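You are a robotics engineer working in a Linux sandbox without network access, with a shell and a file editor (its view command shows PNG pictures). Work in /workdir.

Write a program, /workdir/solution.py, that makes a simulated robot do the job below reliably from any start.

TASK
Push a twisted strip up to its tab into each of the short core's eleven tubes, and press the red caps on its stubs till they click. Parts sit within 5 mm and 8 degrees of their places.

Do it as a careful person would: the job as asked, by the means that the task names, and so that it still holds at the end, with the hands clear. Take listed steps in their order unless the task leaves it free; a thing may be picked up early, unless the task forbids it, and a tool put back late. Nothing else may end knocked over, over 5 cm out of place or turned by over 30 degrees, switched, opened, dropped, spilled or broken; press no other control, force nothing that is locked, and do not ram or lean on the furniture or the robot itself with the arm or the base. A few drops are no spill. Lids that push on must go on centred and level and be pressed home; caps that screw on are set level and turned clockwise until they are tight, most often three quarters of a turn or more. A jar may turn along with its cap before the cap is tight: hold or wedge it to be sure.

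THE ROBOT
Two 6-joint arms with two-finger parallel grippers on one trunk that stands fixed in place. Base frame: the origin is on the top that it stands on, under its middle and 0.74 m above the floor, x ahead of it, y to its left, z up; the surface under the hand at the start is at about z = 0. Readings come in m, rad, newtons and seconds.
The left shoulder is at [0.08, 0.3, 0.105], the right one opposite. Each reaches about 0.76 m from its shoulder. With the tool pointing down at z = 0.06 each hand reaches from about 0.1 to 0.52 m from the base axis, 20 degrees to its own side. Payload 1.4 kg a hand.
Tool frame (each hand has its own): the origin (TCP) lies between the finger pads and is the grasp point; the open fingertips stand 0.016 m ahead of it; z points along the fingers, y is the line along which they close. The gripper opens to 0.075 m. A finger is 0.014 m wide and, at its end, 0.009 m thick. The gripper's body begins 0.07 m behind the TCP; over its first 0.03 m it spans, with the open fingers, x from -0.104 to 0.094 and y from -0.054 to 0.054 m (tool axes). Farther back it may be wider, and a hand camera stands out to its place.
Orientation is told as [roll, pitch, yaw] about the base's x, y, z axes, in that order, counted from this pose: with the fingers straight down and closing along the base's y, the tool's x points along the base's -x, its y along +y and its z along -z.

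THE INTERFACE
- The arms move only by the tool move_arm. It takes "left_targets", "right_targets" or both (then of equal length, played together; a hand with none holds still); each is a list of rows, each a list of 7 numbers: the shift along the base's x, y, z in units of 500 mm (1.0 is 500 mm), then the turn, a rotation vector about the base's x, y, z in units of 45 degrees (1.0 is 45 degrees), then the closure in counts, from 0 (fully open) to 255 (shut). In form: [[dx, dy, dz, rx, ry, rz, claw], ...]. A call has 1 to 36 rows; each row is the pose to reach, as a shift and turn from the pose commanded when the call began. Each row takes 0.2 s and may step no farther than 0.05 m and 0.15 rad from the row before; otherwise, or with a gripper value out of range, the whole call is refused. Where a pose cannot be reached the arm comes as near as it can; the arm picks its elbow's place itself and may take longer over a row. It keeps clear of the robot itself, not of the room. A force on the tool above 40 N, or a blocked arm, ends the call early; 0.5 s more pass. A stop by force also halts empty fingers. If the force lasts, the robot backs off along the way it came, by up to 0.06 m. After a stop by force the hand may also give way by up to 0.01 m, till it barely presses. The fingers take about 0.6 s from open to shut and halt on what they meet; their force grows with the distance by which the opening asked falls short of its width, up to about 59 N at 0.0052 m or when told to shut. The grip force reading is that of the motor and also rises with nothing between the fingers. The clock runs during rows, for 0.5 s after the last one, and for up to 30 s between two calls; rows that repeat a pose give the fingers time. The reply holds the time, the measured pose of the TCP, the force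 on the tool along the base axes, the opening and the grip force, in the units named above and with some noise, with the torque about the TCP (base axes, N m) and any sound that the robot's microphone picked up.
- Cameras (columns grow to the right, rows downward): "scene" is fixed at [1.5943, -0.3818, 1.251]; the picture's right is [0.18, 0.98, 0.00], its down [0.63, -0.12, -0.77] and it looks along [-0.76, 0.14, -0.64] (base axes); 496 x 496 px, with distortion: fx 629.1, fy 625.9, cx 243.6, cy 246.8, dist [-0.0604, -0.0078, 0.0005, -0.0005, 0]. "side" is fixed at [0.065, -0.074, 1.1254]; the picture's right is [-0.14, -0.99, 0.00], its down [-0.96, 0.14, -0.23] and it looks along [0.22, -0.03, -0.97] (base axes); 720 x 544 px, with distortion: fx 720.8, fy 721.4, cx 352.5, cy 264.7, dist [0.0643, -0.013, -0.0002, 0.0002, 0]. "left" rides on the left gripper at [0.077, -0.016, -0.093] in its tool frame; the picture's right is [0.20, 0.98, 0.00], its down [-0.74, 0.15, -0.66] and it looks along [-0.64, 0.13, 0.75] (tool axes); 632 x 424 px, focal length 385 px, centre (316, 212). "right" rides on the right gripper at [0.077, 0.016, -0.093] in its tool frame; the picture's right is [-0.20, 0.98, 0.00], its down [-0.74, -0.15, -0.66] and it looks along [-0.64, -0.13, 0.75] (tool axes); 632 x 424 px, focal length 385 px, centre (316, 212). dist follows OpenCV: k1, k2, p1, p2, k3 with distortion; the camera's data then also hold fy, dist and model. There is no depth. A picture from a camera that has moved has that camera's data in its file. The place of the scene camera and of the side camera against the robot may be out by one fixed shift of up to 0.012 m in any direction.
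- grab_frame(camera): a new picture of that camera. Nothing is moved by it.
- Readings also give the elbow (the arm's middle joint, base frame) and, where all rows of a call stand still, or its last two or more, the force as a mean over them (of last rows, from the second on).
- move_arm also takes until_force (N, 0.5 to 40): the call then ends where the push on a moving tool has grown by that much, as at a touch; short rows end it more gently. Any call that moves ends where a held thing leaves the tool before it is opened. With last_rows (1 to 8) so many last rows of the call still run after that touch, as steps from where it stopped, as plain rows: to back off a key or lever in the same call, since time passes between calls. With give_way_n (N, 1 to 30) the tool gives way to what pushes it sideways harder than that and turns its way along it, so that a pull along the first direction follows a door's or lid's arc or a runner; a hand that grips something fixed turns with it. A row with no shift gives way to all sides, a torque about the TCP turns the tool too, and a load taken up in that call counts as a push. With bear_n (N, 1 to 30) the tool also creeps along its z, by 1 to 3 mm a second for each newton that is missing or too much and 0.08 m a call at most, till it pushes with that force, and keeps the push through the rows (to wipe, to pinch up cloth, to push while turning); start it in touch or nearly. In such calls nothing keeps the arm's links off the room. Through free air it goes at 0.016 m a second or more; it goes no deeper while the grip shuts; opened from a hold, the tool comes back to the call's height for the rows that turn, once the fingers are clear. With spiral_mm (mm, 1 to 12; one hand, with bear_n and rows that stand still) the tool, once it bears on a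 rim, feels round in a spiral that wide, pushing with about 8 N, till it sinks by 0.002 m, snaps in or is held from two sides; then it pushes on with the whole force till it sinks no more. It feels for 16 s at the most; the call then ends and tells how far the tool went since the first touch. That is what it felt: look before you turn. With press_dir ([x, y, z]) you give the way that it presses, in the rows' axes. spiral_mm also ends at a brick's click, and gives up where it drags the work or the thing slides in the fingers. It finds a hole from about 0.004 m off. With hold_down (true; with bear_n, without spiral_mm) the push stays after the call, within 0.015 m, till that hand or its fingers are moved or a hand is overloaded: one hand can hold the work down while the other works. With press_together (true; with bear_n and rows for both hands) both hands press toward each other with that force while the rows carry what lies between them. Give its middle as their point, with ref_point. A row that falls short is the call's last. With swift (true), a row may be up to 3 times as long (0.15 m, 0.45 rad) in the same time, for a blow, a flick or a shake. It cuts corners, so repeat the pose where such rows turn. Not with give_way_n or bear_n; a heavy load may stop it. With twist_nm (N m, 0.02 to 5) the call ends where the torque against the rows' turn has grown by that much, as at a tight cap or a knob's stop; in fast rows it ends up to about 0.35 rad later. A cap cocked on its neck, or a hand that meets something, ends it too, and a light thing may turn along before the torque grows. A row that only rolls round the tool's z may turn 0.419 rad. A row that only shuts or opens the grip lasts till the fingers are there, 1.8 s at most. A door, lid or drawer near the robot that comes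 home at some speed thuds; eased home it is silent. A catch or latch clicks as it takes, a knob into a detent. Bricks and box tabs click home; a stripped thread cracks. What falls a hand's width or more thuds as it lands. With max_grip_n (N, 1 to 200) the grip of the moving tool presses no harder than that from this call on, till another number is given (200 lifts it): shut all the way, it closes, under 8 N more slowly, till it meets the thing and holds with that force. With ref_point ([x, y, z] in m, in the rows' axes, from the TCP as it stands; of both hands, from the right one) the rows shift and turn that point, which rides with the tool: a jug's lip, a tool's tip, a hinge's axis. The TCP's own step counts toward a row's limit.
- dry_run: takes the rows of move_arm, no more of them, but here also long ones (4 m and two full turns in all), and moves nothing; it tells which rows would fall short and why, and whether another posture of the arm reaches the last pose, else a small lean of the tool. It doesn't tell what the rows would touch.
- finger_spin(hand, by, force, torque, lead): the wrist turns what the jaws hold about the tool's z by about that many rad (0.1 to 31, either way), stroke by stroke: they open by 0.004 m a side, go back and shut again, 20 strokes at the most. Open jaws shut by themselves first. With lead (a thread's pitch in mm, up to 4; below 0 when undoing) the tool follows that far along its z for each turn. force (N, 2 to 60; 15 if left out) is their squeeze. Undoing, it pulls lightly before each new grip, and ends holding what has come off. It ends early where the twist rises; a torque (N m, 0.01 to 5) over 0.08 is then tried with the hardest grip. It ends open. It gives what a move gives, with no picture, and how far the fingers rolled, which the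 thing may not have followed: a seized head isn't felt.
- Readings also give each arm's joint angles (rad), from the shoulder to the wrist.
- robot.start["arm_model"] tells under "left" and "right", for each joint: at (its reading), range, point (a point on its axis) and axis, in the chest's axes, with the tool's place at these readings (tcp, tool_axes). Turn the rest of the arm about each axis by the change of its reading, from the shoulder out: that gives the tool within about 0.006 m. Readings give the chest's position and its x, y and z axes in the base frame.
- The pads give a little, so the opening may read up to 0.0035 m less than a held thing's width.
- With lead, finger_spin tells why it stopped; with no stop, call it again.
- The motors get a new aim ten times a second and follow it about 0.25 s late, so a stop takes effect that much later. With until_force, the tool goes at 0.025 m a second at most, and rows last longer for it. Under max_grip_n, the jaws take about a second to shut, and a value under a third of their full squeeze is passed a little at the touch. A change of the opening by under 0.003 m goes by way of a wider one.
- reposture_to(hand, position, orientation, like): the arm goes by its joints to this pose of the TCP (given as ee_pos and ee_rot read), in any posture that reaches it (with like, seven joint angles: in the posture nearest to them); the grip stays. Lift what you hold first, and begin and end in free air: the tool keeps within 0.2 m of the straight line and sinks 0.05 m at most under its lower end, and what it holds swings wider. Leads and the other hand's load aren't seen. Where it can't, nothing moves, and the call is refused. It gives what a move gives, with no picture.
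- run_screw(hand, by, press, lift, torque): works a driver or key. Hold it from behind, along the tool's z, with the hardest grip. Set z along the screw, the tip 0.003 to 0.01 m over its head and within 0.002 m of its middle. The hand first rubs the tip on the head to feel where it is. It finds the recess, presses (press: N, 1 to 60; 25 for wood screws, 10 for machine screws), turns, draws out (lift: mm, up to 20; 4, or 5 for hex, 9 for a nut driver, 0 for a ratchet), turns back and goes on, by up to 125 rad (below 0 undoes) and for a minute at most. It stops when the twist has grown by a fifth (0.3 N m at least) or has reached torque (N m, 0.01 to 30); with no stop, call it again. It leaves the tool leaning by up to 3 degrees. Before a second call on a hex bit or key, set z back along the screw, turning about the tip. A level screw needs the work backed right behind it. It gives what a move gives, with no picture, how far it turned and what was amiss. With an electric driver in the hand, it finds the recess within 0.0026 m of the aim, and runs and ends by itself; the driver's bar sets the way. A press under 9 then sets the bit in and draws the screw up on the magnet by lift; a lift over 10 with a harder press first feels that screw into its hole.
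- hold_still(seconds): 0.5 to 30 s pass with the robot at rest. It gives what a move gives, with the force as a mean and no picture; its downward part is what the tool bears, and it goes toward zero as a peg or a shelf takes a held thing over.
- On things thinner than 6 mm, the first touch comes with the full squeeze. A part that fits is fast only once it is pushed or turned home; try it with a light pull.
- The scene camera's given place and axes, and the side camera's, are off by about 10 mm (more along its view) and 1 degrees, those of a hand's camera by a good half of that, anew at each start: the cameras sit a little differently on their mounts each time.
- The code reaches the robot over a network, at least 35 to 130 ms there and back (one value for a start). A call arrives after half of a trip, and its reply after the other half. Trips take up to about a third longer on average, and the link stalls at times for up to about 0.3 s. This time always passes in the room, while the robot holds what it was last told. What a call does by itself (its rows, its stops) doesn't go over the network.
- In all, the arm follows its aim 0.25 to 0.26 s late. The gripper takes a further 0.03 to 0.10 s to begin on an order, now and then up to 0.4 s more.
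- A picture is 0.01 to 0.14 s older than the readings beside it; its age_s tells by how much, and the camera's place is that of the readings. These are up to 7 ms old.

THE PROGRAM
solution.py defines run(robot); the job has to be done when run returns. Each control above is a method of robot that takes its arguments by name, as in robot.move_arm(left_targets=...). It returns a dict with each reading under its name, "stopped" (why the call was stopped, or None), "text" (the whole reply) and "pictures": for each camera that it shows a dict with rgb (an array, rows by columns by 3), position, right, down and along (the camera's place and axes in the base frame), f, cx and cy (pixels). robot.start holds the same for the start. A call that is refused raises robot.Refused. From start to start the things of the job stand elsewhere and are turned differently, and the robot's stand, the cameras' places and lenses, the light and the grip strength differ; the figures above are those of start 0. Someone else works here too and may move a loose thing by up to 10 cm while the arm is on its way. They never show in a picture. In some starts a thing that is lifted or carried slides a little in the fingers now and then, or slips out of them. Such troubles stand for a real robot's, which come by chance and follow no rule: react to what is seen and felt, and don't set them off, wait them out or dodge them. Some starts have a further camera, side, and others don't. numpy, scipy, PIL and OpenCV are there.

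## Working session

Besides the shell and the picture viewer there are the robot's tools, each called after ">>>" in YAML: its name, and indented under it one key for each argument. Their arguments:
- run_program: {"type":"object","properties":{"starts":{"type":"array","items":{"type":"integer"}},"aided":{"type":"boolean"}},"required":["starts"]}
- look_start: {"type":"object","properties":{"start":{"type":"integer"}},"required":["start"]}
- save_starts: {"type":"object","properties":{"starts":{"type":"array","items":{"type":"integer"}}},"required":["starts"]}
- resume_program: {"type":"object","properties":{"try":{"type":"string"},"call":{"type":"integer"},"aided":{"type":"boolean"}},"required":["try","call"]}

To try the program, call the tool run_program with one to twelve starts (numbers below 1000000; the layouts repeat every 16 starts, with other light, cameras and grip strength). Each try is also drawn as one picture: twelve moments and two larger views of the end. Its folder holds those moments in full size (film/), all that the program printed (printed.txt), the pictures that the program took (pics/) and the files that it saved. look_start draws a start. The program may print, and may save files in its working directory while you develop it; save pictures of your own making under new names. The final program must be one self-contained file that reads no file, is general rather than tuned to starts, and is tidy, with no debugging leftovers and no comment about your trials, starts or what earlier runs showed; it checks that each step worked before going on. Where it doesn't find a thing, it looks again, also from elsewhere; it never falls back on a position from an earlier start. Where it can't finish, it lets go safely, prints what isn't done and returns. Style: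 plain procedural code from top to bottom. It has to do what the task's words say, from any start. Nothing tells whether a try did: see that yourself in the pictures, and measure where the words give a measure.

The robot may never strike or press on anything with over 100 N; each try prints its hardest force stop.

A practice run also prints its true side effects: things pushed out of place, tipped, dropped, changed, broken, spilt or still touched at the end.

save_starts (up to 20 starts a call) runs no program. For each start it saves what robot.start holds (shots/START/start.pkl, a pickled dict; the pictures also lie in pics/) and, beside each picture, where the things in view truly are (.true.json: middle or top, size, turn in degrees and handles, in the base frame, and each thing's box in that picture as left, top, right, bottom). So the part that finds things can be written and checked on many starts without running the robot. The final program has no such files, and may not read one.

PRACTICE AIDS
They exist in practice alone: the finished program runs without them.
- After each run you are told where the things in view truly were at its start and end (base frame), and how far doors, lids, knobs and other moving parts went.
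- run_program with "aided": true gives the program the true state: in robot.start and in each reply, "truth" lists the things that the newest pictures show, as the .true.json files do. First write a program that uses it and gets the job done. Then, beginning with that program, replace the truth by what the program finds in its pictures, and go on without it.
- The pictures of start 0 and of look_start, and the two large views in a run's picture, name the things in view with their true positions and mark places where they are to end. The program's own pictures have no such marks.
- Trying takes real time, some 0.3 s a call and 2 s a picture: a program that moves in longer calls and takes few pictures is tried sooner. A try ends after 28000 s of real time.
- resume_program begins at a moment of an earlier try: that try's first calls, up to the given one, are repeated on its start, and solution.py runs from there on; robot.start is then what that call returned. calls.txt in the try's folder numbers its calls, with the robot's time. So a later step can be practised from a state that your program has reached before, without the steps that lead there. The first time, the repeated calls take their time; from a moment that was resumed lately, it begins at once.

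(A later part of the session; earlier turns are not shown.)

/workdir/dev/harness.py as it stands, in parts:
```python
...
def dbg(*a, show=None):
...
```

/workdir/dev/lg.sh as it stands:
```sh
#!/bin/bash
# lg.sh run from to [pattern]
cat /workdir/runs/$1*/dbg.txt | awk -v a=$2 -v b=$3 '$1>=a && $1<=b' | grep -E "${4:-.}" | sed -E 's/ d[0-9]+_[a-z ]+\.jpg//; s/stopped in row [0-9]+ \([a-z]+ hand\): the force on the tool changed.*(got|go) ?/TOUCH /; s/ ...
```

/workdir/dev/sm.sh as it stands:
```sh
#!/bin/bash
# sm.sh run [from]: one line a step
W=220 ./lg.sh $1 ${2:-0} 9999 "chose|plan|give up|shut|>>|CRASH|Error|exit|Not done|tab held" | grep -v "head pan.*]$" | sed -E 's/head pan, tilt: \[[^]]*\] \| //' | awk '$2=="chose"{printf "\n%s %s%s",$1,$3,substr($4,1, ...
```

>>> run_program:
  starts: [65,69,55,75,77,70,56,58,64,51,57,47]
  aided: true

```text
start 65: the program ran to its end; ended at 1212 s after 670 calls; force stops 0; side effects: none; picture: runs/036_start65/film.png
truly, at the start (base frame, m): tabbed strip middle [0.324, 0.162, 0.029], turned 119.0 degrees; tabbed strip middle [0.276, 0.272, 0.024], turned 25.0 degrees; tabbed strip middle [0.332, 0.363, 0.009], turned 12.0 degrees; tabbed strip middle [0.345, -0.107, 0.009], turned -84.0 degrees; tabbed strip middle [0.238, 0.045, 0.009], turned 20.0 degrees; tabbed strip middle [0.22, -0.066, 0.01], turned 12.0 degrees; tabbed strip middle [0.211, -0.21, 0.01], turned 141.0 degrees; tabbed strip middle [0.359, -0.357, 0.03], turned 0.0 degrees; tabbed strip middle [0.359, -0.39, 0.03], turned 0.0 degrees; tabbed strip middle [0.363, -0.518, 0.011], turned 113.0 degrees; tabbed strip middle [0.205, -0.342, 0.01], turned 42.0 degrees; red dust cap middle [0.448, 0.174, 0.01], turned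 -25.0 degrees; red dust cap middle [0.234, -0.117, 0.01], turned 1.0 degrees; leaflet middle [0.633, -0.081, 0.133], turned -91.0 degrees
truly, at the end (base frame, m): tabbed strip middle [0.408, 0.007, 0.043], turned 1.0 degrees; tabbed strip middle [0.407, -0.077, 0.043], turned 0.0 degrees; tabbed strip middle [0.409, -0.049, 0.043], turned 0.0 degrees; tabbed strip middle [0.406, -0.021, 0.043], turned 0.0 degrees; tabbed strip middle [0.409, -0.133, 0.043], turned 0.0 degrees; tabbed strip middle [0.409, -0.189, 0.043], turned 0.0 degrees; tabbed strip middle [0.409, -0.16, 0.043], turned 0.0 degrees; tabbed strip middle [0.409, -0.217, 0.043], turned 0.0 degrees; tabbed strip middle [0.409, -0.245, 0.043], turned 0.0 degrees; tabbed strip middle [0.409, -0.105, 0.043], turned 1.0 degrees; tabbed strip middle [0.409, 0.034, 0.043], turned 0.0 degrees; red dust cap middle [0.415, 0.03, 0.081], turned -24.0 degrees; red dust cap middle [0.415, -0.24, 0.081], turned -28.0 degrees

start 69: the program ran to its end; ended at 1383 s after 771 calls; force stops 0; side effects: none; picture: runs/036_start69/film.png
truly, at the start (base frame, m): tabbed strip middle [0.309, 0.477, 0.03], turned 0.0 degrees; tabbed strip middle [0.182, 0.242, 0.009], turned -100.0 degrees; tabbed strip middle [0.309, 0.411, 0.03], turned 0.0 degrees; tabbed strip middle [0.186, 0.412, 0.009], turned 90.0 degrees; tabbed strip middle [0.228, 0.544, 0.009], turned 6.0 degrees; tabbed strip middle [0.292, 0.054, 0.009], turned -95.0 degrees; tabbed strip middle [0.162, 0.034, 0.009], turned -32.0 degrees; tabbed strip middle [0.173, -0.091, 0.01], turned -160.0 degrees; tabbed strip middle [0.201, -0.136, 0.019], turned -13.0 degrees; tabbed strip middle [0.307, -0.347, 0.01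], turned 45.0 degrees; tabbed strip middle [0.309, -0.256, 0.03], turned 0.0 degrees; red dust cap middle [0.167, 0.055, 0.01], turned 141.0 degrees; red dust cap middle [0.287, 0.182, 0.01], turned -26.0 degrees; leaflet middle [0.579, 0.076, 0.133], turned -91.0 degrees
truly, at the end (base frame, m): tabbed strip middle [0.359, 0.123, 0.043], turned -1.0 degrees; tabbed strip middle [0.358, -0.045, 0.043], turned -2.0 degrees; tabbed strip middle [0.359, 0.179, 0.043], turned -1.0 degrees; tabbed strip middle [0.359, 0.012, 0.043], turned -1.0 degrees; tabbed strip middle [0.359, 0.235, 0.043], turned -1.0 degrees; tabbed strip middle [0.359, -0.017, 0.043], turned -1.0 degrees; tabbed strip middle [0.359, 0.207, 0.043], turned -1.0 degrees; tabbed strip middle [0.359, 0.151, 0.043], turned -1.0 degrees; tabbed strip middle [0.359, 0.095, 0.043], turned -1.0 degrees; tabbed strip middle [0.358, 0.038, 0.043], turned 0.0 degrees; tabbed strip middle [0.358, 0.067, 0.043], turned 1.0 degrees; red dust cap middle [0.365, 0.23, 0.081], turned 125.0 degrees; red dust cap middle [0.365, -0.04, 0.081], turned 8.0 degrees; leaflet middle [0.579, 0.076, 0.133], turned -91.0 degrees

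start 55: the program ran to its end; ended at 1160 s after 673 calls; force stops 0; side effects: none; picture: runs/036_start55/film.png
truly, at the start (base frame, m): tabbed strip middle [0.194, 0.126, 0.009], turned 91.0 degrees; tabbed strip middle [0.325, 0.272, 0.012], turned -51.0 degrees; tabbed strip middle [0.359, 0.161, 0.03], turned 0.0 degrees; tabbed strip middle [0.347, 0.008, 0.015], turned 89.0 degrees; tabbed strip middle [0.255, -0.155, 0.009], turned -155.0 degrees; tabbed strip middle [0.238, -0.017, 0.009], turned 97.0 degrees; tabbed strip middle [0.191, -0.378, 0.009], turned -3.0 degrees; tabbed strip middle [0.359, -0.407, 0.03], turned 0.0 degrees; tabbed strip middle [0.253, -0.255, 0.01], turned 3.0 degrees; tabbed strip middle [0.359, -0.473, 0.03], turned 0.0 degrees; tabbed strip middle [0.405, -0.565, 0.009], turned 46.0 degrees; red dust cap middle [0.133, -0.098, 0.01], turned 2.0 degrees; red dust cap middle [0.289, -0.303, 0.01], turned 29.0 degrees; leaflet middle [0.635, -0.147, 0.133], turned -90.0 degrees
truly, at the end (base frame, m): tabbed strip middle [0.409, -0.043, 0.043], turned 1.0 degrees; tabbed strip middle [0.407, -0.099, 0.043], turned 1.0 degrees; tabbed strip middle [0.409, -0.071, 0.043], turned 0.0 degrees; tabbed strip middle [0.409, -0.183, 0.043], turned 1.0 degrees; tabbed strip middle [0.409, -0.155, 0.043], turned 1.0 degrees; tabbed strip middle [0.409, -0.211, 0.043], turned 1.0 degrees; tabbed strip middle [0.409, -0.128, 0.043], turned 0.0 degrees; tabbed strip middle [0.409, -0.268, 0.043], turned 0.0 degrees; tabbed strip middle [0.409, -0.239, 0.043], turned 1.0 degrees; tabbed strip middle [0.409, -0.295, 0.043], turned 0.0 degrees; tabbed strip middle [0.408, -0.015, 0.043], turned 1.0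 degrees; red dust cap middle [0.415, -0.29, 0.081], turned -27.0 degrees; red dust cap middle [0.415, -0.02, 0.081], turned 27.0 degrees; leaflet middle [0.635, -0.147, 0.133], turned -90.0 degrees

start 75: the program ran to its end; ended at 1569 s after 903 calls; force stops 0; side effects: none; picture: runs/036_start75/film.png
truly, at the start (base frame, m): tabbed strip middle [0.359, 0.227, 0.03], turned 0.0 degrees; tabbed strip middle [0.359, 0.194, 0.03], turned 0.0 degrees; tabbed strip middle [0.285, 0.324, 0.009], turned 33.0 degrees; tabbed strip middle [0.302, -0.111, 0.009], turned 81.0 degrees; tabbed strip middle [0.359, 0.095, 0.03], turned 0.0 degrees; tabbed strip middle [0.249, 0.08, 0.009], turned -88.0 degrees; tabbed strip middle [0.359, -0.374, 0.03], turned 0.0 degrees; tabbed strip middle [0.244, -0.174, 0.009], turned -125.0 degrees; tabbed strip middle [0.359, -0.44, 0.03], turned 0.0 degrees; tabbed strip middle [0.296, -0.608, 0.009], turned 147.0 degrees; tabbed strip middle [0.216, -0.419, 0.01], turned -114.0 degrees; red dust cap middle [0.254, -0.057, 0.01], turned -163.0 degrees; red dust cap middle [0.277, -0.258, 0.01], turned -137.0 degrees; leaflet middle [0.634, -0.073, 0.133], turned -90.0 degrees
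truly, at the end (base frame, m): tabbed strip middle [0.407, -0.071, 0.043], turned 0.0 degrees; tabbed strip middle [0.409, -0.184, 0.043], turned 0.0 degrees; tabbed strip middle [0.409, -0.156, 0.043], turned 0.0 degrees; tabbed strip middle [0.409, -0.239, 0.043], turned 0.0 degrees; tabbed strip middle [0.409, -0.099, 0.043], turned 1.0 degrees; tabbed strip middle [0.409, -0.127, 0.043], turned 0.0 degrees; tabbed strip middle [0.409, -0.268, 0.043], turned 0.0 degrees; tabbed strip middle [0.409, -0.016, 0.043], turned 0.0 degrees; tabbed strip middle [0.408, -0.294, 0.043], turned 0.0 degrees; tabbed strip middle [0.409, -0.211, 0.043], turned 0.0 degrees; tabbed strip middle [0.409, -0.043, 0.043], turned 0.0 degrees; red dust cap middle [0.415, -0.02, 0.081], turned 166.0 degrees; red dust cap middle [0.415, -0.29, 0.081], turned -136.0 degrees

start 77: the program ran to its end; ended at 1246 s after 690 calls; force stops 0; side effects: none; picture: runs/036_start77/film.png
truly, at the start (base frame, m): tabbed strip middle [0.355, 0.282, 0.009], turned -1.0 degrees; tabbed strip middle [0.368, 0.306, 0.009], turned 173.0 degrees; tabbed strip middle [0.359, 0.161, 0.03], turned 0.0 degrees; tabbed strip middle [0.194, 0.002, 0.009], turned -6.0 degrees; tabbed strip middle [0.359, 0.095, 0.03], turned 0.0 degrees; tabbed strip middle [0.359, 0.062, 0.03], turned 0.0 degrees; tabbed strip middle [0.242, -0.391, 0.009], turned -90.0 degrees; tabbed strip middle [0.228, -0.137, 0.009], turned 130.0 degrees; tabbed strip middle [0.268, -0.292, 0.009], turned -161.0 degrees; tabbed strip middle [0.359, -0.415, 0.018], turned -94.0 degrees; tabbed strip middle [0.393, -0.585, 0.01], turned -164.0 degrees; red dust cap middle [0.179, 0.03, 0.01], turned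 28.0 degrees; red dust cap middle [0.332, -0.141, 0.01], turned -130.0 degrees; leaflet middle [0.627, -0.177, 0.133], turned -92.0 degrees
truly, at the end (base frame, m): tabbed strip middle [0.409, -0.071, 0.043], turned 0.0 degrees; tabbed strip middle [0.409, -0.098, 0.043], turned 0.0 degrees; tabbed strip middle [0.409, -0.126, 0.043], turned 0.0 degrees; tabbed strip middle [0.407, -0.015, 0.043], turned 0.0 degrees; tabbed strip middle [0.409, -0.043, 0.043], turned 0.0 degrees; tabbed strip middle [0.409, -0.211, 0.043], turned 0.0 degrees; tabbed strip middle [0.409, -0.266, 0.043], turned 0.0 degrees; tabbed strip middle [0.409, -0.238, 0.043], turned 0.0 degrees; tabbed strip middle [0.409, -0.183, 0.043], turned 0.0 degrees; tabbed strip middle [0.409, -0.295, 0.043], turned 0.0 degrees; tabbed strip middle [0.407, -0.154, 0.043], turned 0.0 degrees; red dust cap middle [0.415, -0.02, 0.081], turned 55.0 degrees; red dust cap middle [0.415, -0.29, 0.081], turned -166.0 degrees; leaflet middle [0.627, -0.177, 0.133], turned -92.0 degrees

start 70: the program ran to its end; ended at 1182 s after 633 calls; force stops 0; side effects: none; picture: runs/036_start70/film.png
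truly, at the start (base frame, m): tabbed strip middle [0.37, 0.295, 0.013], turned -104.0 degrees; tabbed strip middle [0.359, 0.194, 0.03], turned 0.0 degrees; tabbed strip middle [0.303, 0.316, 0.009], turned 117.0 degrees; tabbed strip middle [0.359, 0.128, 0.03], turned 0.0 degrees; tabbed strip middle [0.231, 0.015, 0.009], turned -46.0 degrees; tabbed strip middle [0.323, 0.024, 0.015], turned 85.0 degrees; tabbed strip middle [0.289, -0.105, 0.009], turned 178.0 degrees; tabbed strip middle [0.359, -0.407, 0.03], turned 0.0 degrees; tabbed strip middle [0.293, -0.598, 0.009], turned -146.0 degrees; tabbed strip middle [0.359, -0.473, 0.03], turned 0.0 degrees; tabbed strip middle [0.275, -0.283, 0.01], turned -129.0 degrees; red dust cap middle [0.228, -0.416, 0.01], turned -140.0 degrees; leaflet middle [0.627, -0.171, 0.133], turned -92.0 degrees
truly, at the end (base frame, m): tabbed strip middle [0.409, -0.015, 0.043], turned 0.0 degrees; tabbed strip middle [0.409, -0.154, 0.043], turned 0.0 degrees; tabbed strip middle [0.409, -0.042, 0.043], turned 0.0 degrees; tabbed strip middle [0.407, -0.182, 0.043], turned 0.0 degrees; tabbed strip middle [0.409, -0.211, 0.043], turned 0.0 degrees; tabbed strip middle [0.408, -0.239, 0.043], turned 0.0 degrees; tabbed strip middle [0.407, -0.099, 0.043], turned 1.0 degrees; tabbed strip middle [0.409, -0.267, 0.043], turned 0.0 degrees; tabbed strip middle [0.409, -0.071, 0.043], turned 1.0 degrees; tabbed strip middle [0.407, -0.294, 0.043], turned -1.0 degrees; tabbed strip middle [0.407, -0.127, 0.043], turned 0.0 degrees; red dust cap middle [0.415, -0.02, 0.081], turned -175.0 degrees; red dust cap middle [0.415, -0.29, 0.081], turned -139.0 degrees; leaflet middle [0.627, -0.171, 0.133], turned -92.0 degrees

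start 56: the program ran to its end; ended at 1626 s after 860 calls; force stops 0; side effects: none; picture: runs/036_start56/film.png
truly, at the start (base frame, m): tabbed strip middle [0.279, 0.099, 0.015], turned -100.0 degrees; tabbed strip middle [0.309, 0.244, 0.03], turned 0.0 degrees; tabbed strip middle [0.309, 0.211, 0.03], turned 0.0 degrees; tabbed strip middle [0.127, 0.029, 0.009], turned 95.0 degrees; tabbed strip middle [0.259, -0.065, 0.009], turned -117.0 degrees; tabbed strip middle [0.304, 0.323, 0.009], turned 169.0 degrees; tabbed strip middle [0.198, -0.434, 0.01], turned -90.0 degrees; tabbed strip middle [0.226, -0.226, 0.01], turned 32.0 degrees; tabbed strip middle [0.309, -0.39, 0.03], turned 0.0 degrees; tabbed strip middle [0.309, -0.423, 0.03], turned 0.0 degrees; tabbed strip middle [0.344, -0.528, 0.01], turned -178.0 degrees; red dust cap middle [0.171, 0.199, 0.01], turned -179.0 degrees; red dust cap middle [0.24, -0.053, 0.01], turned -10.0 degrees; leaflet middle [0.576, -0.121, 0.133], turned -92.0 degrees
truly, at the end (base frame, m): tabbed strip middle [0.359, 0.034, 0.043], turned 0.0 degrees; tabbed strip middle [0.359, -0.049, 0.043], turned 0.0 degrees; tabbed strip middle [0.359, -0.078, 0.043], turned 0.0 degrees; tabbed strip middle [0.359, -0.162, 0.043], turned 1.0 degrees; tabbed strip middle [0.359, -0.022, 0.043], turned 0.0 degrees; tabbed strip middle [0.359, 0.006, 0.043], turned 0.0 degrees; tabbed strip middle [0.359, -0.246, 0.043], turned 0.0 degrees; tabbed strip middle [0.359, -0.105, 0.043], turned 1.0 degrees; tabbed strip middle [0.359, -0.19, 0.043], turned 0.0 degrees; tabbed strip middle [0.359, -0.133, 0.043], turned 1.0 degrees; red dust cap middle [0.0, 0.146, 0.01], turned 18.0 degrees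; red dust cap middle [0.365, 0.03, 0.081], turned -8.0 degrees; leaflet middle [0.576, -0.121, 0.133], turned -92.0 degrees

start 58: the program ran to its end; ended at 1316 s after 794 calls; force stops 0; side effects: none; picture: runs/036_start58/film.png
truly, at the start (base frame, m): tabbed strip middle [0.206, 0.36, 0.009], turned -103.0 degrees; tabbed strip middle [0.353, 0.342, 0.009], turned -1.0 degrees; tabbed strip middle [0.162, 0.148, 0.009], turned 86.0 degrees; tabbed strip middle [0.365, 0.214, 0.026], turned 178.0 degrees; tabbed strip middle [0.309, 0.145, 0.03], turned 0.0 degrees; tabbed strip middle [0.309, 0.112, 0.03], turned 0.0 degrees; tabbed strip middle [0.145, -0.037, 0.009], turned 152.0 degrees; tabbed strip middle [0.204, -0.111, 0.009], turned 167.0 degrees; tabbed strip middle [0.267, -0.031, 0.01], turned 104.0 degrees; tabbed strip middle [0.236, -0.237, 0.01], turned 44.0 degrees; tabbed strip middle [0.303, -0.541, 0.01], turned -163.0 degrees; red dust cap middle [0.158, -0.08, 0.01], turned 65.0 degrees; red dust cap middle [0.251, -0.158, 0.01], turned 162.0 degrees; leaflet middle [0.586, -0.112, 0.133], turned -90.0 degrees
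truly, at the end (base frame, m): tabbed strip middle [0.358, -0.02, 0.043], turned 0.0 degrees; tabbed strip middle [0.359, -0.078, 0.043], turned 0.0 degrees; tabbed strip middle [0.359, -0.19, 0.043], turned 0.0 degrees; tabbed strip middle [0.358, 0.007, 0.043], turned 1.0 degrees; tabbed strip middle [0.359, -0.133, 0.043], turned 1.0 degrees; tabbed strip middle [0.357, -0.217, 0.043], turned 0.0 degrees; tabbed strip middle [0.359, -0.245, 0.043], turned 0.0 degrees; tabbed strip middle [0.359, -0.105, 0.043], turned 0.0 degrees; tabbed strip middle [0.359, -0.162, 0.043], turned 0.0 degrees; tabbed strip middle [0.357, 0.035, 0.043], turned 0.0 degrees; tabbed strip middle [0.358, -0.049, 0.043], turned 0.0 degrees; red dust cap middle [0.365, -0.24, 0.081], turned 34.0 degrees; red dust cap middle [0.365, 0.03, 0.081], turned 146.0 degrees; leaflet middle [0.586, -0.112, 0.133], turned -90.0 degrees

start 64: the program ran to its end; ended at 1103 s after 636 calls; force stops 0; side effects: none; picture: runs/036_start64/film.png
truly, at the start (base frame, m): tabbed strip middle [0.434, 0.103, 0.024], turned 20.0 degrees; tabbed strip middle [0.198, 0.213, 0.009], turned 90.0 degrees; tabbed strip middle [0.321, 0.34, 0.009], turned 169.0 degrees; tabbed strip middle [0.306, -0.035, 0.009], turned -60.0 degrees; tabbed strip middle [0.158, 0.006, 0.009], turned 35.0 degrees; tabbed strip middle [0.264, 0.254, 0.017], turned 81.0 degrees; tabbed strip middle [0.381, -0.324, 0.03], turned 10.0 degrees; tabbed strip middle [0.349, -0.541, 0.01], turned -138.0 degrees; tabbed strip middle [0.359, -0.39, 0.03], turned 0.0 degrees; tabbed strip middle [0.359, -0.423, 0.03], turned 0.0 degrees; tabbed strip middle [0.212, -0.332, 0.01], turned 53.0 degrees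; red dust cap middle [0.166, -0.22, 0.01], turned 118.0 degrees; red dust cap middle [0.166, -0.064, 0.01], turned 99.0 degrees; leaflet middle [0.633, -0.108, 0.133], turned -90.0 degrees
truly, at the end (base frame, m): tabbed strip middle [0.409, -0.078, 0.043], turned 0.0 degrees; tabbed strip middle [0.409, -0.133, 0.043], turned 0.0 degrees; tabbed strip middle [0.409, -0.021, 0.043], turned 0.0 degrees; tabbed strip middle [0.409, 0.007, 0.043], turned 0.0 degrees; tabbed strip middle [0.409, -0.161, 0.043], turned 0.0 degrees; tabbed strip middle [0.409, -0.05, 0.043], turned 0.0 degrees; tabbed strip middle [0.408, -0.105, 0.043], turned 0.0 degrees; tabbed strip middle [0.409, 0.035, 0.043], turned 0.0 degrees; tabbed strip middle [0.409, -0.217, 0.043], turned 0.0 degrees; tabbed strip middle [0.409, -0.245, 0.043], turned 0.0 degrees; tabbed strip middle [0.408, -0.189, 0.043], turned 0.0 degrees; red dust cap middle [0.415, -0.24, 0.081], turned 132.0 degrees; red dust cap middle [0.415, 0.03, 0.081], turned 89.0 degrees

start 51: the program ran to its end; ended at 1311 s after 694 calls; force stops 0; side effects: none; picture: runs/036_start51/film.png
truly, at the start (base frame, m): tabbed strip middle [0.282, 0.034, 0.009], turned 175.0 degrees; tabbed strip middle [0.257, 0.003, 0.009], turned -18.0 degrees; tabbed strip middle [0.285, 0.257, 0.027], turned -24.0 degrees; tabbed strip middle [0.344, 0.415, 0.009], turned -33.0 degrees; tabbed strip middle [0.191, 0.168, 0.009], turned -149.0 degrees; tabbed strip middle [0.359, 0.162, 0.03], turned 0.0 degrees; tabbed strip middle [0.359, -0.274, 0.03], turned 0.0 degrees; tabbed strip middle [0.207, -0.321, 0.013], turned 146.0 degrees; tabbed strip middle [0.221, -0.136, 0.01], turned -63.0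 degrees; tabbed strip middle [0.322, -0.163, 0.009], turned 91.0 degrees; tabbed strip middle [0.325, -0.483, 0.01], turned -9.0 degrees; red dust cap middle [0.339, -0.087, 0.01], turned -2.0 degrees; red dust cap middle [0.293, -0.222, 0.01], turned 101.0 degrees; leaflet middle [0.632, -0.05, 0.133], turned -89.0 degrees
truly, at the end (base frame, m): tabbed strip middle [0.409, 0.001, 0.043], turned 0.0 degrees; tabbed strip middle [0.409, -0.111, 0.043], turned 1.0 degrees; tabbed strip middle [0.409, 0.085, 0.043], turned 0.0 degrees; tabbed strip middle [0.408, -0.055, 0.043], turned 1.0 degrees; tabbed strip middle [0.409, 0.057, 0.043], turned 1.0 degrees; tabbed strip middle [0.409, -0.083, 0.043], turned -2.0 degrees; tabbed strip middle [0.409, -0.167, 0.043], turned 0.0 degrees; tabbed strip middle [0.409, 0.03, 0.043], turned 0.0 degrees; tabbed strip middle [0.409, -0.139, 0.043], turned 0.0 degrees; tabbed strip middle [0.408, -0.027, 0.042], turned 0.0 degrees; tabbed strip middle [0.409, -0.195, 0.043], turned 0.0 degrees; red dust cap middle [0.415, -0.19, 0.081], turned 151.0 degrees; red dust cap middle [0.415, 0.08, 0.081], turned 151.0 degrees

start 57: the program ran to its end; ended at 1186 s after 683 calls; force stops 0; side effects: none; picture: runs/036_start57/film.png
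truly, at the start (base frame, m): tabbed strip middle [0.272, 0.293, 0.009], turned -48.0 degrees; tabbed strip middle [0.326, 0.54, 0.022], turned 22.0 degrees; tabbed strip middle [0.359, 0.461, 0.03], turned 0.0 degrees; tabbed strip middle [0.323, 0.129, 0.009], turned -55.0 degrees; tabbed strip middle [0.359, 0.395, 0.03], turned 0.0 degrees; tabbed strip middle [0.359, 0.362, 0.03], turned 0.0 degrees; tabbed strip middle [0.359, -0.074, 0.03], turned 0.0 degrees; tabbed strip middle [0.196, -0.028, 0.009], turned 174.0 degrees; tabbed strip middle [0.359, -0.14, 0.03], turned 0.0 degrees; tabbed strip middle [0.385, -0.264, 0.009], turned 12.0 degrees; tabbed strip middle [0.235, -0.263, 0.009], turned -79.0 degrees; red dust cap middle [0.174, 0.019, 0.01], turned -68.0 degrees; red dust cap middle [0.193, 0.104, 0.01], turned -6.0 degrees; leaflet middle [0.628, 0.129, 0.133], turned -91.0 degrees
truly, at the end (base frame, m): tabbed strip middle [0.409, 0.23, 0.043], turned -1.0 degrees; tabbed strip middle [0.409, 0.285, 0.043], turned 0.0 degrees; tabbed strip middle [0.409, 0.172, 0.043], turned 0.0 degrees; tabbed strip middle [0.409, 0.2, 0.043], turned 0.0 degrees; tabbed strip middle [0.409, 0.257, 0.043], turned 0.0 degrees; tabbed strip middle [0.409, 0.034, 0.043], turned -1.0 degrees; tabbed strip middle [0.409, 0.145, 0.043], turned 0.0 degrees; tabbed strip middle [0.409, 0.005, 0.043], turned 0.0 degrees; tabbed strip middle [0.408, 0.117, 0.043], turned 0.0 degrees; tabbed strip middle [0.407, 0.089, 0.043], turned 0.0 degrees; tabbed strip middle [0.409, 0.062, 0.043], turned 0.0 degrees; red dust cap middle [0.415, 0.01, 0.081], turned -23.0 degrees; red dust cap middle [0.415, 0.28, 0.081], turned 24.0 degrees; leaflet middle [0.628,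 0.129, 0.133], turned -91.0 degrees

start 47: the program ran to its end; ended at 1096 s after 666 calls; force stops 0; side effects: none; picture: runs/036_start47/film.png
truly, at the start (base frame, m): tabbed strip middle [0.327, 0.544, 0.009], turned 29.0 degrees; tabbed strip middle [0.294, 0.228, 0.009], turned -4.0 degrees; tabbed strip middle [0.359, 0.361, 0.03], turned 0.0 degrees; tabbed strip middle [0.226, 0.156, 0.009], turned -17.0 degrees; tabbed strip middle [0.359, 0.295, 0.03], turned 0.0 degrees; tabbed strip middle [0.216, 0.334, 0.009], turned -71.0 degrees; tabbed strip middle [0.201, 0.045, 0.009], turned 170.0 degrees; tabbed strip middle [0.275, -0.176, 0.023], turned 168.0 degrees; tabbed strip middle [0.363, -0.411, 0.01], turned -84.0 degrees; tabbed strip middle [0.226, -0.275, 0.009], turned -112.0 degrees; tabbed strip middle [0.289, -0.098, 0.009], turned -154.0 degrees; red dust cap middle [0.301, 0.182, 0.01], turned 83.0 degrees; red dust cap middle [0.27, 0.004, 0.01], turned 121.0 degrees; leaflet middle [0.639, 0.045, 0.133], turned -90.0 degrees
truly, at the end (base frame, m): tabbed strip middle [0.408, 0.185, 0.042], turned 0.0 degrees; tabbed strip middle [0.409, 0.102, 0.043], turned 0.0 degrees; tabbed strip middle [0.409, 0.157, 0.043], turned -1.0 degrees; tabbed strip middle [0.409, 0.045, 0.043], turned 0.0 degrees; tabbed strip middle [0.409, 0.129, 0.043], turned 0.0 degrees; tabbed strip middle [0.409, 0.073, 0.043], turned 0.0 degrees; tabbed strip middle [0.409, -0.039, 0.043], turned 0.0 degrees; tabbed strip middle [0.409, -0.096, 0.043], turned 0.0 degrees; tabbed strip middle [0.409, 0.017, 0.043], turned -1.0 degrees; tabbed strip middle [0.409, -0.068, 0.043], turned 0.0 degrees; tabbed strip middle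 [0.409, -0.011, 0.043], turned 1.0 degrees; red dust cap middle [0.415, 0.18, 0.081], turned 100.0 degrees; red dust cap middle [0.415, -0.09, 0.081], turned 131.0 degrees
```

```bash
cd /workdir/dev; cat > tally.sh <<'EOF'
#!/bin/bash
for d in /workdir/runs/$1_*; do echo "$(basename $d) chose $(grep -c ' chose ' $d/dbg.txt) giveup $(grep -c ' give up ' $d/dbg.txt) seat $(grep -c 'tab held' $d/dbg.txt) thud $(grep -c thud $d/dbg.txt) leant $(grep -c leant $d/dbg.txt) $(grep -E 'Not done|exit|broke off|Error' $d/dbg.txt | cut -c1-80 | head -3 | tr '\n' ' ')"; done
EOF
chmod +x tally.sh; ./tally.sh 036
```

```text
036_start47 chose 17 giveup 0 seat 19 thud 0 leant 0 
036_start51 chose 19 giveup 0 seat 22 thud 0 leant 0 
036_start55 chose 19 giveup 1 seat 16 thud 0 leant 0 
036_start56 chose 31 giveup 2 seat 24 thud 1 leant 0 Not done: the right stub has no cap. 
036_start57 chose 17 giveup 1 seat 17 thud 0 leant 0 
036_start58 chose 18 giveup 0 seat 25 thud 0 leant 0 
036_start64 chose 22 giveup 1 seat 13 thud 0 leant 0 
036_start65 chose 23 giveup 0 seat 18 thud 0 leant 0 
036_start69 chose 22 giveup 0 seat 25 thud 0 leant 0 
036_start70 chose 17 giveup 0 seat 18 thud 0 leant 0 
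036_start75 chose 27 giveup 1 seat 26 thud 0 leant 0 
036_start77 chose 21 giveup 0 seat 18 thud 0 leant 0 
```

```bash
cd /workdir/dev; wc -l p*.py; ./sm.sh 036_start56 | tail -40
```

```text
   201 p1_base.py
   252 p2_see.py
   227 p3_strip.py
   192 p4_map.py
   303 p5_move.py
    93 p6_find.py
   315 p7_strips.py
   357 p8_insert.py
   261 p9_caps.py
   123 p9_main.py
  2324 total

56 10r (-0.063,0,15,1,0.001,0.014,0) 0.0009 s
90 9r (-0.063,0,15,1,0.001,0.016,-4) 0.0007 s s s s
151 8r (-0.063,0,15,1,0.001,0.016,-4) 0.0009 s s
192 7r (-0.063,16,15,1,0.001,0.026,30) 0.0006 [213 TOUCH  ] s
232 6r* (-0.063,0,15,-1,0.007,0.014,1) 0.001
246 6r (-0.063,0,15,1,0.005,0.014,-1) 0.0006 s s
290 5l* (0.002,-32,5,-1,0.003,0.02,32) 0.0026
309 5r
314 5r (-0.063,24,15,1,0.001,0.023,22) [320 TOUCH  ] 0.0007 s
344 4r* (0.025,0,15,-1,0.003,0.027,-47) 0.0072
361 4l (-0.063,8,15,1,0.003,0.035,-84) [367 TOUCH  ]
368 4l (-0.063,0,15,1,0.003,0.014,0) 0.0006 s s s
421 3l (-0.063,0,15,1,0.003,0.014,0) 0.0009 s
450 2l (-0.063,-24,5,1,0.001,0.023,-21) 0.001 s s s
505 1l* (0.005,0,15,-1,0.007,0.027,47) 0.0078
521 1r (-0.063,16,15,1,0.001,0.026,30) 0.0008 s
555 0l (-0.063,0,25,1,0.007,0.034,-76) 0.0219 GIVEUP@570 True [574 left OOR: row] MISS MISS
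616 0l* (-0.063,-40,5,1,0.001,0.016,-6) [624 TOUCH  ] 0.0009 s s s
697 cap0 (10,0,0.046)False 0.0227 [706 heard: thud |] GIVEUP@706 False
721 cap0 (20,0,0.046)False 0.0225 [744 heard: snap ]
803 cap1* NoneNone
805 cap1* NoneNone
807 cap1* [808 left OOR: row] NoneNone [813 left OOR: row]
813 cap1* [814 the arm was] NoneNone
816 cap1*
820 cap1* NoneNone
822 cap1* NoneNone
824 cap1*
826 cap1* NoneNone
828 cap1* NoneNone
830 cap1*
Not done: the right stub has no cap.
```

```bash
cd /workdir/dev; cat p9_caps.py; cat p9_main.py
```

```text
# ---------------------------------------------------------------- caps on stubs

CAP_PITCHES = np.arange(0, 51, 10) * DEG


def cap_grasps(h, T, around, margin, pitches):
    """Clear grasps on a standing cap, the best first."""
    natural = np.arctan2(T[1, 3] - 0.3 * SIDE[h], T[0, 3] - 0.06) / 2
    choices = itertools.product(pitches, np.arange(-180, 180, 15) * DEG, (0.046, 0.036))
    for pitch, yaw, opening in sorted(choices, key=lambda c: 3 * abs(c[0] - 0.15) + abs(wrap(c[1] - natural)) / 2 - 40 * c[2]):
        S = pose(rot(EZ * yaw), T[:3, 3])
        tool = hand_over(S, 0, 0.002, pitch=pitch)
        if is_clear(h, tool, EZ, opening, around, (max(margin, 0.001), margin)):
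            yield {"tool": tool, "up": EZ, "opening": opening, "shape": CAP_SHAPE, "pitch": pitch,
                   "info": (round(pitch / DEG), round(yaw / DEG), opening),  #DBG
                   "grip": inv(tool) @ S, "grips": (inv(tool) @ S,) * 2}


def over_stub(stub, height, yaw=0.0):
    """A cap's pose with its rim this high over a stub's top."""
    return core_pose() @ pose(rot(EZ * yaw), (*STUBS[stub], STUB_TOP + CAP_HEIGHT / 2 + height - TUBE_Z))


def stub_yaw(h, stub, grip):
    """How to turn the hand to bring a cap onto a stub; None if it can't."""
    around = obstacles(h)
    for yaw in sorted(np.arange(-60, 61, 10) * DEG, key=abs):
        qs = [ik(h, over_stub(stub, height, yaw) @ inv(grip)) for height in (0.04, 0.01, -0.02)]
        if all(in_range(q, 0.1) for q in qs) and np.all(clearances(h, qs[1], 0.04, around)[:2] > (0.002, 0.012)):
            return yaw
    return None


def stub_pitches(h, stub):
    """The pitches of the hand with which an arm can bring a cap onto a stub, or onto none in particular."""
    return [pitch for pitch in CAP_PITCHES
            if stub is None or stub_yaw(h, stub, inv(hand_over(np.eye(4), 0, 0.002, pitch=pitch))) is not None]


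def cap_place(h, grasp, stub, around):
    """Where to stand a cap so that it can be taken to the stub from there: the tool's pose and the cap's."""
    pitches = {arm: stub_pitches(arm, stub) for arm in HANDS}
    for S in itertools.islice(free_spots(CAP_SHAPE * 1.6, around), 150):
        tool = resting(h, S @ inv(grasp["grip"]), grasp, around)
        if tool is not None and any(next(cap_grasps(arm, S, around, 0.008, pitches[arm]), None) for arm in HANDS):
            return tool, tool @ grasp["grip"]
    return None


def cap_plan(h, cap, stub, direct, margin):
    """A grasp that brings the cap to the stub, or else one with a place to stand it; or None."""
    around = obstacles(h, [cap])
    if direct:
        return None if stub is None else next(cap_grasps(h, cap["T"], around, margin, stub_pitches(h, stub)), None)
    for grasp in itertools.islice(cap_grasps(h, cap["T"], around, margin, CAP_PITCHES), 3):
        place = cap_place(h, grasp, stub, around)
        if place:
            return dict(grasp, place=place)
    return None


def choose_cap(caps, stub):
    """The cap, arm and grasp to go on with. With no stub given, the cap is only to be stood elsewhere."""
    jobs = []
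    for cap, h, direct, margin in itertools.product(caps, HANDS, (True, False), (0.003, -0.002)):
        y = cap["T"][1, 3]
        cost = (not direct) + 1.2 * cap["fails"] + 1.5 * (margin < 0) + 0.5 * (not cap["whole"]) - y * SIDE[h]
        if cap["fails"] < 8:
            jobs.append((cost + (0 if stub is None else abs(y - over_stub(stub, 0)[1, 3])), cap, h, direct, margin))
    for _, cap, h, direct, margin in sorted(jobs, key=lambda job: job[0]):
        grasp = cap_plan(h, cap, stub, direct, margin)
        if grasp:
            return cap, h, grasp
    return None


def fallen_pose(h, cap):
    """Look at a cap from above and, if it is on its side, from one end.

    Returns its pose, with z toward the closed end; None if it stands or isn't made out.
    """
    view, spot = scan(h, apply(cap["T"], CAP_SHAPE), distances=(0.15, 0.22)), cap["T"][:3, 3]
    if view is None or cap["whole"]:
        return None
    (T, on_end), (S, on_side) = fit_cap([view], pose(p=spot), 0.005, 0.005), fit_lying_cap(view, spot)
    dbg("fallen", on_end, on_side, unevenness(view, T), S[:3, 3], S[:3, 2], true_caps(), show=(view, [(T if on_end > on_side else S, measure_cap)]))  #DBG
    if on_end > max(0.72, on_side - 0.15):
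        return pose(DOWN, spot) if unevenness(view, T) > HOLLOW else None
    S = pose(S[:3, :3], spot + 0.0025 * EZ)
    for end in sorted((S, S @ pose(DOWN)), key=lambda E: E[0, 2]) if on_side > 0.7 else ():
        bearing = np.arctan2(end[1, 2], end[0, 2]) / DEG
        if go_to_see(h, apply(S, CAP_SHAPE), eyes_round(spot, (0.15, 0.22), (bearing - 20, bearing + 20), (35, 55))):
            view = look(h)
            seen, agree = fit_cap([view], end, 0.003, 0.003, 5)
            dbg("end", agree, unevenness(view, seen), gap(end, seen) * SC, show=(view, [(seen, measure_cap)]))  #DBG
            if agree > 0.6:
                return end @ pose(DOWN) if unevenness(view, seen) > HOLLOW else end
    return None


def turning_grasps(h, cap, T):
    """Grasps on a cap that has fallen over, each with a place where it is set down nearer upright.

    The hand leans one way to take it and the other way to let go; failing that, it only moves the cap.
    """
    around = obstacles(h, [cap])
    yaws = [np.arctan2(T[1, 2], T[0, 2])] if T[2, 2] > -0.5 else np.arange(0, 360, 30) * DEG
    leans = np.array([(-30, 38), (-22, 34), (5, 5)]) * DEG
    for pitches, depth, yaw, way in itertools.product(leans, (0.007, 0.005), yaws, (1, -1)):
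        first, last = pitches[::way]
        tool = hand_over(pose(rot(EZ * yaw), T[:3, 3]), 0, depth, pitch=first, way=way)
        if is_clear(h, tool, EZ, 0.042, around, (0.001, 0.001)):
            grasp = {"tool": tool, "up": EZ, "opening": 0.042, "shape": CAP_SHAPE, "grip": inv(tool) @ T,
                     "info": (round(first / DEG), round(last / DEG), round(yaw / DEG), way, depth),  #DBG
                     "grips": (inv(tool) @ T,) * 2, "fails": cap["fails"] / 2, "gain": pitches[1] - pitches[0]}
            for S in itertools.islice(free_spots(CAP_SHAPE * 2.5, around), 150):
                down = resting(h, hand_over(S, 0, 0, pitch=last), grasp, around)
                if down is not None:
                    yield dict(grasp, place=(down, pose(p=(down @ grasp["grip"])[:3, 3])))
                    break


def turn_cap(eye, cap):
    """If a cap has fallen over, turn it toward upright."""
    T = fallen_pose(eye, cap)
    jobs = [(h, grasp) for h in HANDS if T is not None for grasp in itertools.islice(turning_grasps(h, cap, T), 1)]
    if not jobs:
        return
    h, grasp = max(jobs, key=lambda job: job[1]["gain"] + 0.1 * (job[0] == eye))
    dbg("turn", h, grasp["info"], grasp["place"][1][:3, 3])  #DBG
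    if pick(h, grasp, cap["lift"]):
        forget(W["caps"], cap)
        if not lay_down(h, grasp["place"], W["caps"]):
            give_up_cap(h)


def give_up_cap(h):
    give_up_hold(h, W["caps"], lambda held, around: cap_place(h, held, None, around))


def measure_held_cap(h, stub):
    """Measure the held cap against its stub with both hands' cameras. False if that fails."""
    held, tool = W["held"][h], tool_pose(h)
    beside, own = look(OTHER[h]), look(h)
    views = [beside, own] if sight_core(beside) else [own]
    own["T"], seen = tool @ mount(h), tool @ held["grip"]
    score = sight_stub(own, stub)
    T, agree = fit_cap([own], own["T"] @ inv(mount(h)) @ held["grip"], 0.003, 0.003)
    T, both = fit_cap(views, T, 0.003, 0.003)
    dbg("cap grip", len(views), score, W["dbg"], agree, both, gap(seen, T) * SC, true_caps(), show=(own, [(T, measure_cap)]))  #DBG
    dbg("cap side", np.linalg.norm((beside["T"] - T)[:3, 3]), show=(beside, [(T, measure_cap)]))  #DBG
    if max(agree, both) < 0.5:
        return False
    held["grip"] = inv(tool) @ T
    return True


def cap_height(h):
    """How far the held cap's rim is over the stubs' tops."""
    return (tool_pose(h) @ W["held"][h]["grip"])[2, 3] - over_stub(0, 0)[2, 3]


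def clicked():
    return "snap" in W["reply"]["text"]


def start_cap(h, stub, yaw):
    """Bring the held cap down over the stub. True once it has sunk onto it."""
    def at(height):
        return over_stub(stub, height, yaw) @ inv(W["held"][h]["grip"])

    if not travel(h, ik(h, at(0.04))):
        return False
    for attempt in range(5):
        if attempt % 2 == 0:
            subject = np.vstack([apply(over_stub(stub, z), CAP_SHAPE[:12:2]) for z in (0.015, -0.015)])
            watch(h, subject, over_stub(stub, 0)[:3, 3], [at(z) for z in (0.05, 0.015, -0.02)])
        move(h, at(0.015), 0.012)
        settle(h, at(0.015))
        if not holds(h):
            return False
        if not measure_held_cap(h, stub):
            continue
        for height in (0.009, 0.006, 0.004, 0.0025):
            move(h, at(height))
        dbg("over", (tool_pose(h) - at(0))[:3, 3] * 1000)  #DBG
        move(h, at(-0.009), 0.003, contact=True)
        dbg("sunk", (tool_pose(h) - at(0))[:3, 3] * 1000, W["reply"][h + "_wrist_force"])  #DBG
        if cap_height(h) > -0.005 and attempt:
            play(h, [commanded(h)] * 2, bear_n=12, spiral_mm=6, press_dir=[0, 0, -1])
        if cap_height(h) < -0.005:
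            return True
        move(h, shifted(tool_pose(h), 0.008 * EZ), 0.004)
    move(h, at(0.04), 0.012)
    return False


def press_down(h, home):
    """Press straight down on a cap, harder by degrees, till it clicks; then ease off. True if it clicked."""
    heard = clicked()
    for beyond in (0.008, 0.013, 0.018):
        if heard or move(h, shifted(home, -beyond * EZ), 0.003, contact=True):
            break
        heard = clicked()
        dbg("press", heard, (tool_pose(h) - home)[:3, 3] * 1000, W["reply"][h + "_wrist_force"])  #DBG
    heard = heard or clicked()
    move(h, tool_pose(h), contact=True)
    return heard


def check_cap(h, stub):
    """Look at a stub. Returns how far its cap is above home, or None if it has none."""
    home = over_stub(stub, COLLAR_TOP - STUB_TOP)
    X = np.vstack([apply(home, CAP_SHAPE[::2]), apply(core_pose(), core_marks())])
    for _ in range(3):
        if go_to_see(h, X, eyes_round(home[:3, 3], (0.17, 0.26), (150, 210), (30, 45))):
            view = look(h)
            if sight_core(view):
                T, agree = fit_cap([view], home, 0.0005, 0.006)
                dbg("cap seen", agree, gap(home, T) * SC, true_caps(), show=(view, [(T, measure_cap)]))  #DBG
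                if agree > 0.5:
                    return gap(home, T)[2]
    return None


def press_cap(h, stub):
    """Press the held cap onto a stub. True if it has left the hand that way."""
    yaw, pitch = stub_yaw(h, stub, W["held"][h]["grip"]), W["held"][h]["pitch"]
    if yaw is None or not start_cap(h, stub, yaw):
        return False
    home = over_stub(stub, COLLAR_TOP - STUB_TOP, yaw)
    heard = press_down(h, home @ inv(W["held"][h]["grip"]))
    let_go(h, 0.016)
    on_top = hand_over(home, 0.007 * np.cos(pitch), -CAP_HEIGHT / 2 - 0.007 * np.sin(pitch), pitch=pitch)
    for presses in range(3):
        proud = check_cap(h, stub)
        W["capped"][stub] = proud is not None or heard
        W["clicked"][stub] = (proud is None and heard) or (proud is not None and proud < 0.002 and (heard or presses > 0))
        if W["clicked"][stub] or proud is None or not travel(h, ik(h, shifted(on_top, 0.03 * EZ)), 0):
            break
        settle(h, shifted(on_top, 0.02 * EZ))
        heard = press_down(h, on_top)
        move(h, shifted(on_top, 0.04 * EZ), 0.015)
    return True


def cap_step(caps, stub):
    """Put one of these caps on the stub, or stand it somewhere better. False if none can be had."""
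    job = choose_cap(caps, stub)
    if job is None:
        return False
    cap, h, grasp = job
    dbg("chose", "cap", stub, h, cap["T"][:3, 3], "place" in grasp)  #DBG
    grasp = take(h, cap, W["caps"], CAP_SHAPE, grasp, lambda h, c, *how: cap_plan(h, c, stub, *how))
    if grasp and not (lay_down(h, grasp["place"], W["caps"]) if "place" in grasp else press_cap(h, stub)):
        give_up_cap(h)
    elif not grasp and cap["support"] and not cap["whole"]:
        turn_cap(h, cap)
    return True


# ---------------------------------------------------------------- the job

def feel_empty_fingers():
    still = [[0, 0, 0, 0, 0, 0, 255]] * 4
    reply = call("move_arm", left_targets=still, right_targets=still)
    W["empty"] = {h: (reply[h + "_opening"], reply[h + "_grip_force"]) for h in HANDS}
    dbg("empty", W["empty"])  #DBG


def find_everything():
    places = [np.array([0.34, y, TUBE_Z]) for y in (0, 0.12, -0.12)]
    for h in HANDS:
        if not (find_core(h, places) and calibrate(h)):
            return False
        dbg("found", W["cal"][24:], offsets(h) / DEG)  #DBG
        places = [core_pose()[:3, 3]]
    survey(mat_points())
    dbg_map()  #DBG
    return True


def attempt(step, *arguments):
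    """Run one step of the job. If it breaks off, empty the hands so that the next can begin."""
    try:
        return step(*arguments)
    except (ArithmeticError, TypeError, ValueError) as error:
        print("A step broke off:", error, traceback.format_exc()[-700:])  #DBG
        print("A step broke off:", error)
    for h in HANDS:
        if W["held"][h] is not None:
            (give_up_cap if W["held"][h]["shape"] is CAP_SHAPE else give_up_strip)(h)
    return True


def clear_the_mouths():
    """Move caps that the tabs would shut in."""
    for _ in range(5):
        checkpoint()  #DBG
        if not attempt(cap_step, [cap for cap in W["caps"] if by_the_mouths(apply(cap["T"], CAP_SHAPE))], None):
            break


def crowding_caps():
    return [cap for cap in W["caps"]
            if any(cdist(apply(strip["T"], SPINE), cap["T"][None, :3, 3]).min() < 0.06 for strip in W["strips"])]


def fill_tubes():
    surveys = 0
    for _ in range(60):
        checkpoint()  #DBG
        if W["filled"].all() or surveys > 3:
            break
        if not (attempt(strip_step, next_tube()) or surveys and attempt(cap_step, crowding_caps(), None)):
            surveys += 1
            survey(mat_points())
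            dbg_map()  #DBG


def inspect_tabs():
    """Look at every tab and seat again those that have shifted, till they and their neighbours are right."""
    doubtful = W["filled"].copy()
    for _ in range(3 * TUBES):
        if not doubtful.any():
            break
        checkpoint()  #DBG
        tube = int(np.argmax(doubtful))
        h = max(HANDS, key=lambda arm: can_insert(arm, tube) + SIDE[arm] * in_tube(tube, 0)[1, 3])
        make_room(h, seating_way(h, tube))
        short, roll, sure = check_tab(h, tube)
        W["seated"][tube], doubtful[tube] = sure and short < 0.0035 and abs(roll) < 5.5 * DEG, False
        if not W["seated"][tube]:
            seat(h, tube, short, roll)
            doubtful |= W["filled"] & (abs(np.arange(TUBES) - tube) == 1)


def cap_stubs():
    surveys = 0
    for _ in range(16):
        checkpoint()  #DBG
        if all(W["capped"]) or surveys > 2:
            break
        if not any(attempt(cap_step, W["caps"], stub) for stub, done in enumerate(W["capped"]) if not done):
            surveys += 1
            survey(mat_points())


def report():
    for tube in np.flatnonzero(~W["seated"]):
        print(f"Not done: tube {tube + 1} from the left", "is not seated." if W["filled"][tube] else "has no strip.")
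    for stub, side in enumerate(HANDS):
        if not W["clicked"][stub]:
            print(f"Not done: the {side} stub", "has a cap that isn't home." if W["capped"][stub] else "has no cap.")


def work():
    clear_the_mouths()
    for _ in range(3):
        fill_tubes()
        filled = W["filled"].copy()
        attempt(inspect_tabs)
        if np.array_equal(filled, W["filled"]):
            break
    cap_stubs()


def run(robot):
    W.update(robot=robot, reply=robot.start, random=np.random.default_rng(0), strips=[], caps=[], fitted=[],
             filled=np.zeros(TUBES, bool), seated=np.zeros(TUBES, bool), capped=[False, False], clicked=[False, False],
             claw=dict.fromkeys(HANDS, 0), aim=dict.fromkeys(HANDS), held=dict.fromkeys(HANDS))
    start_calibration(robot.start)
    feel_empty_fingers()
    for h in HANDS:
        park(h)
    if find_everything():
        work()
    else:
        print("Not done: the core was not found.")
    for h in HANDS:
        park(h)
    report()
```

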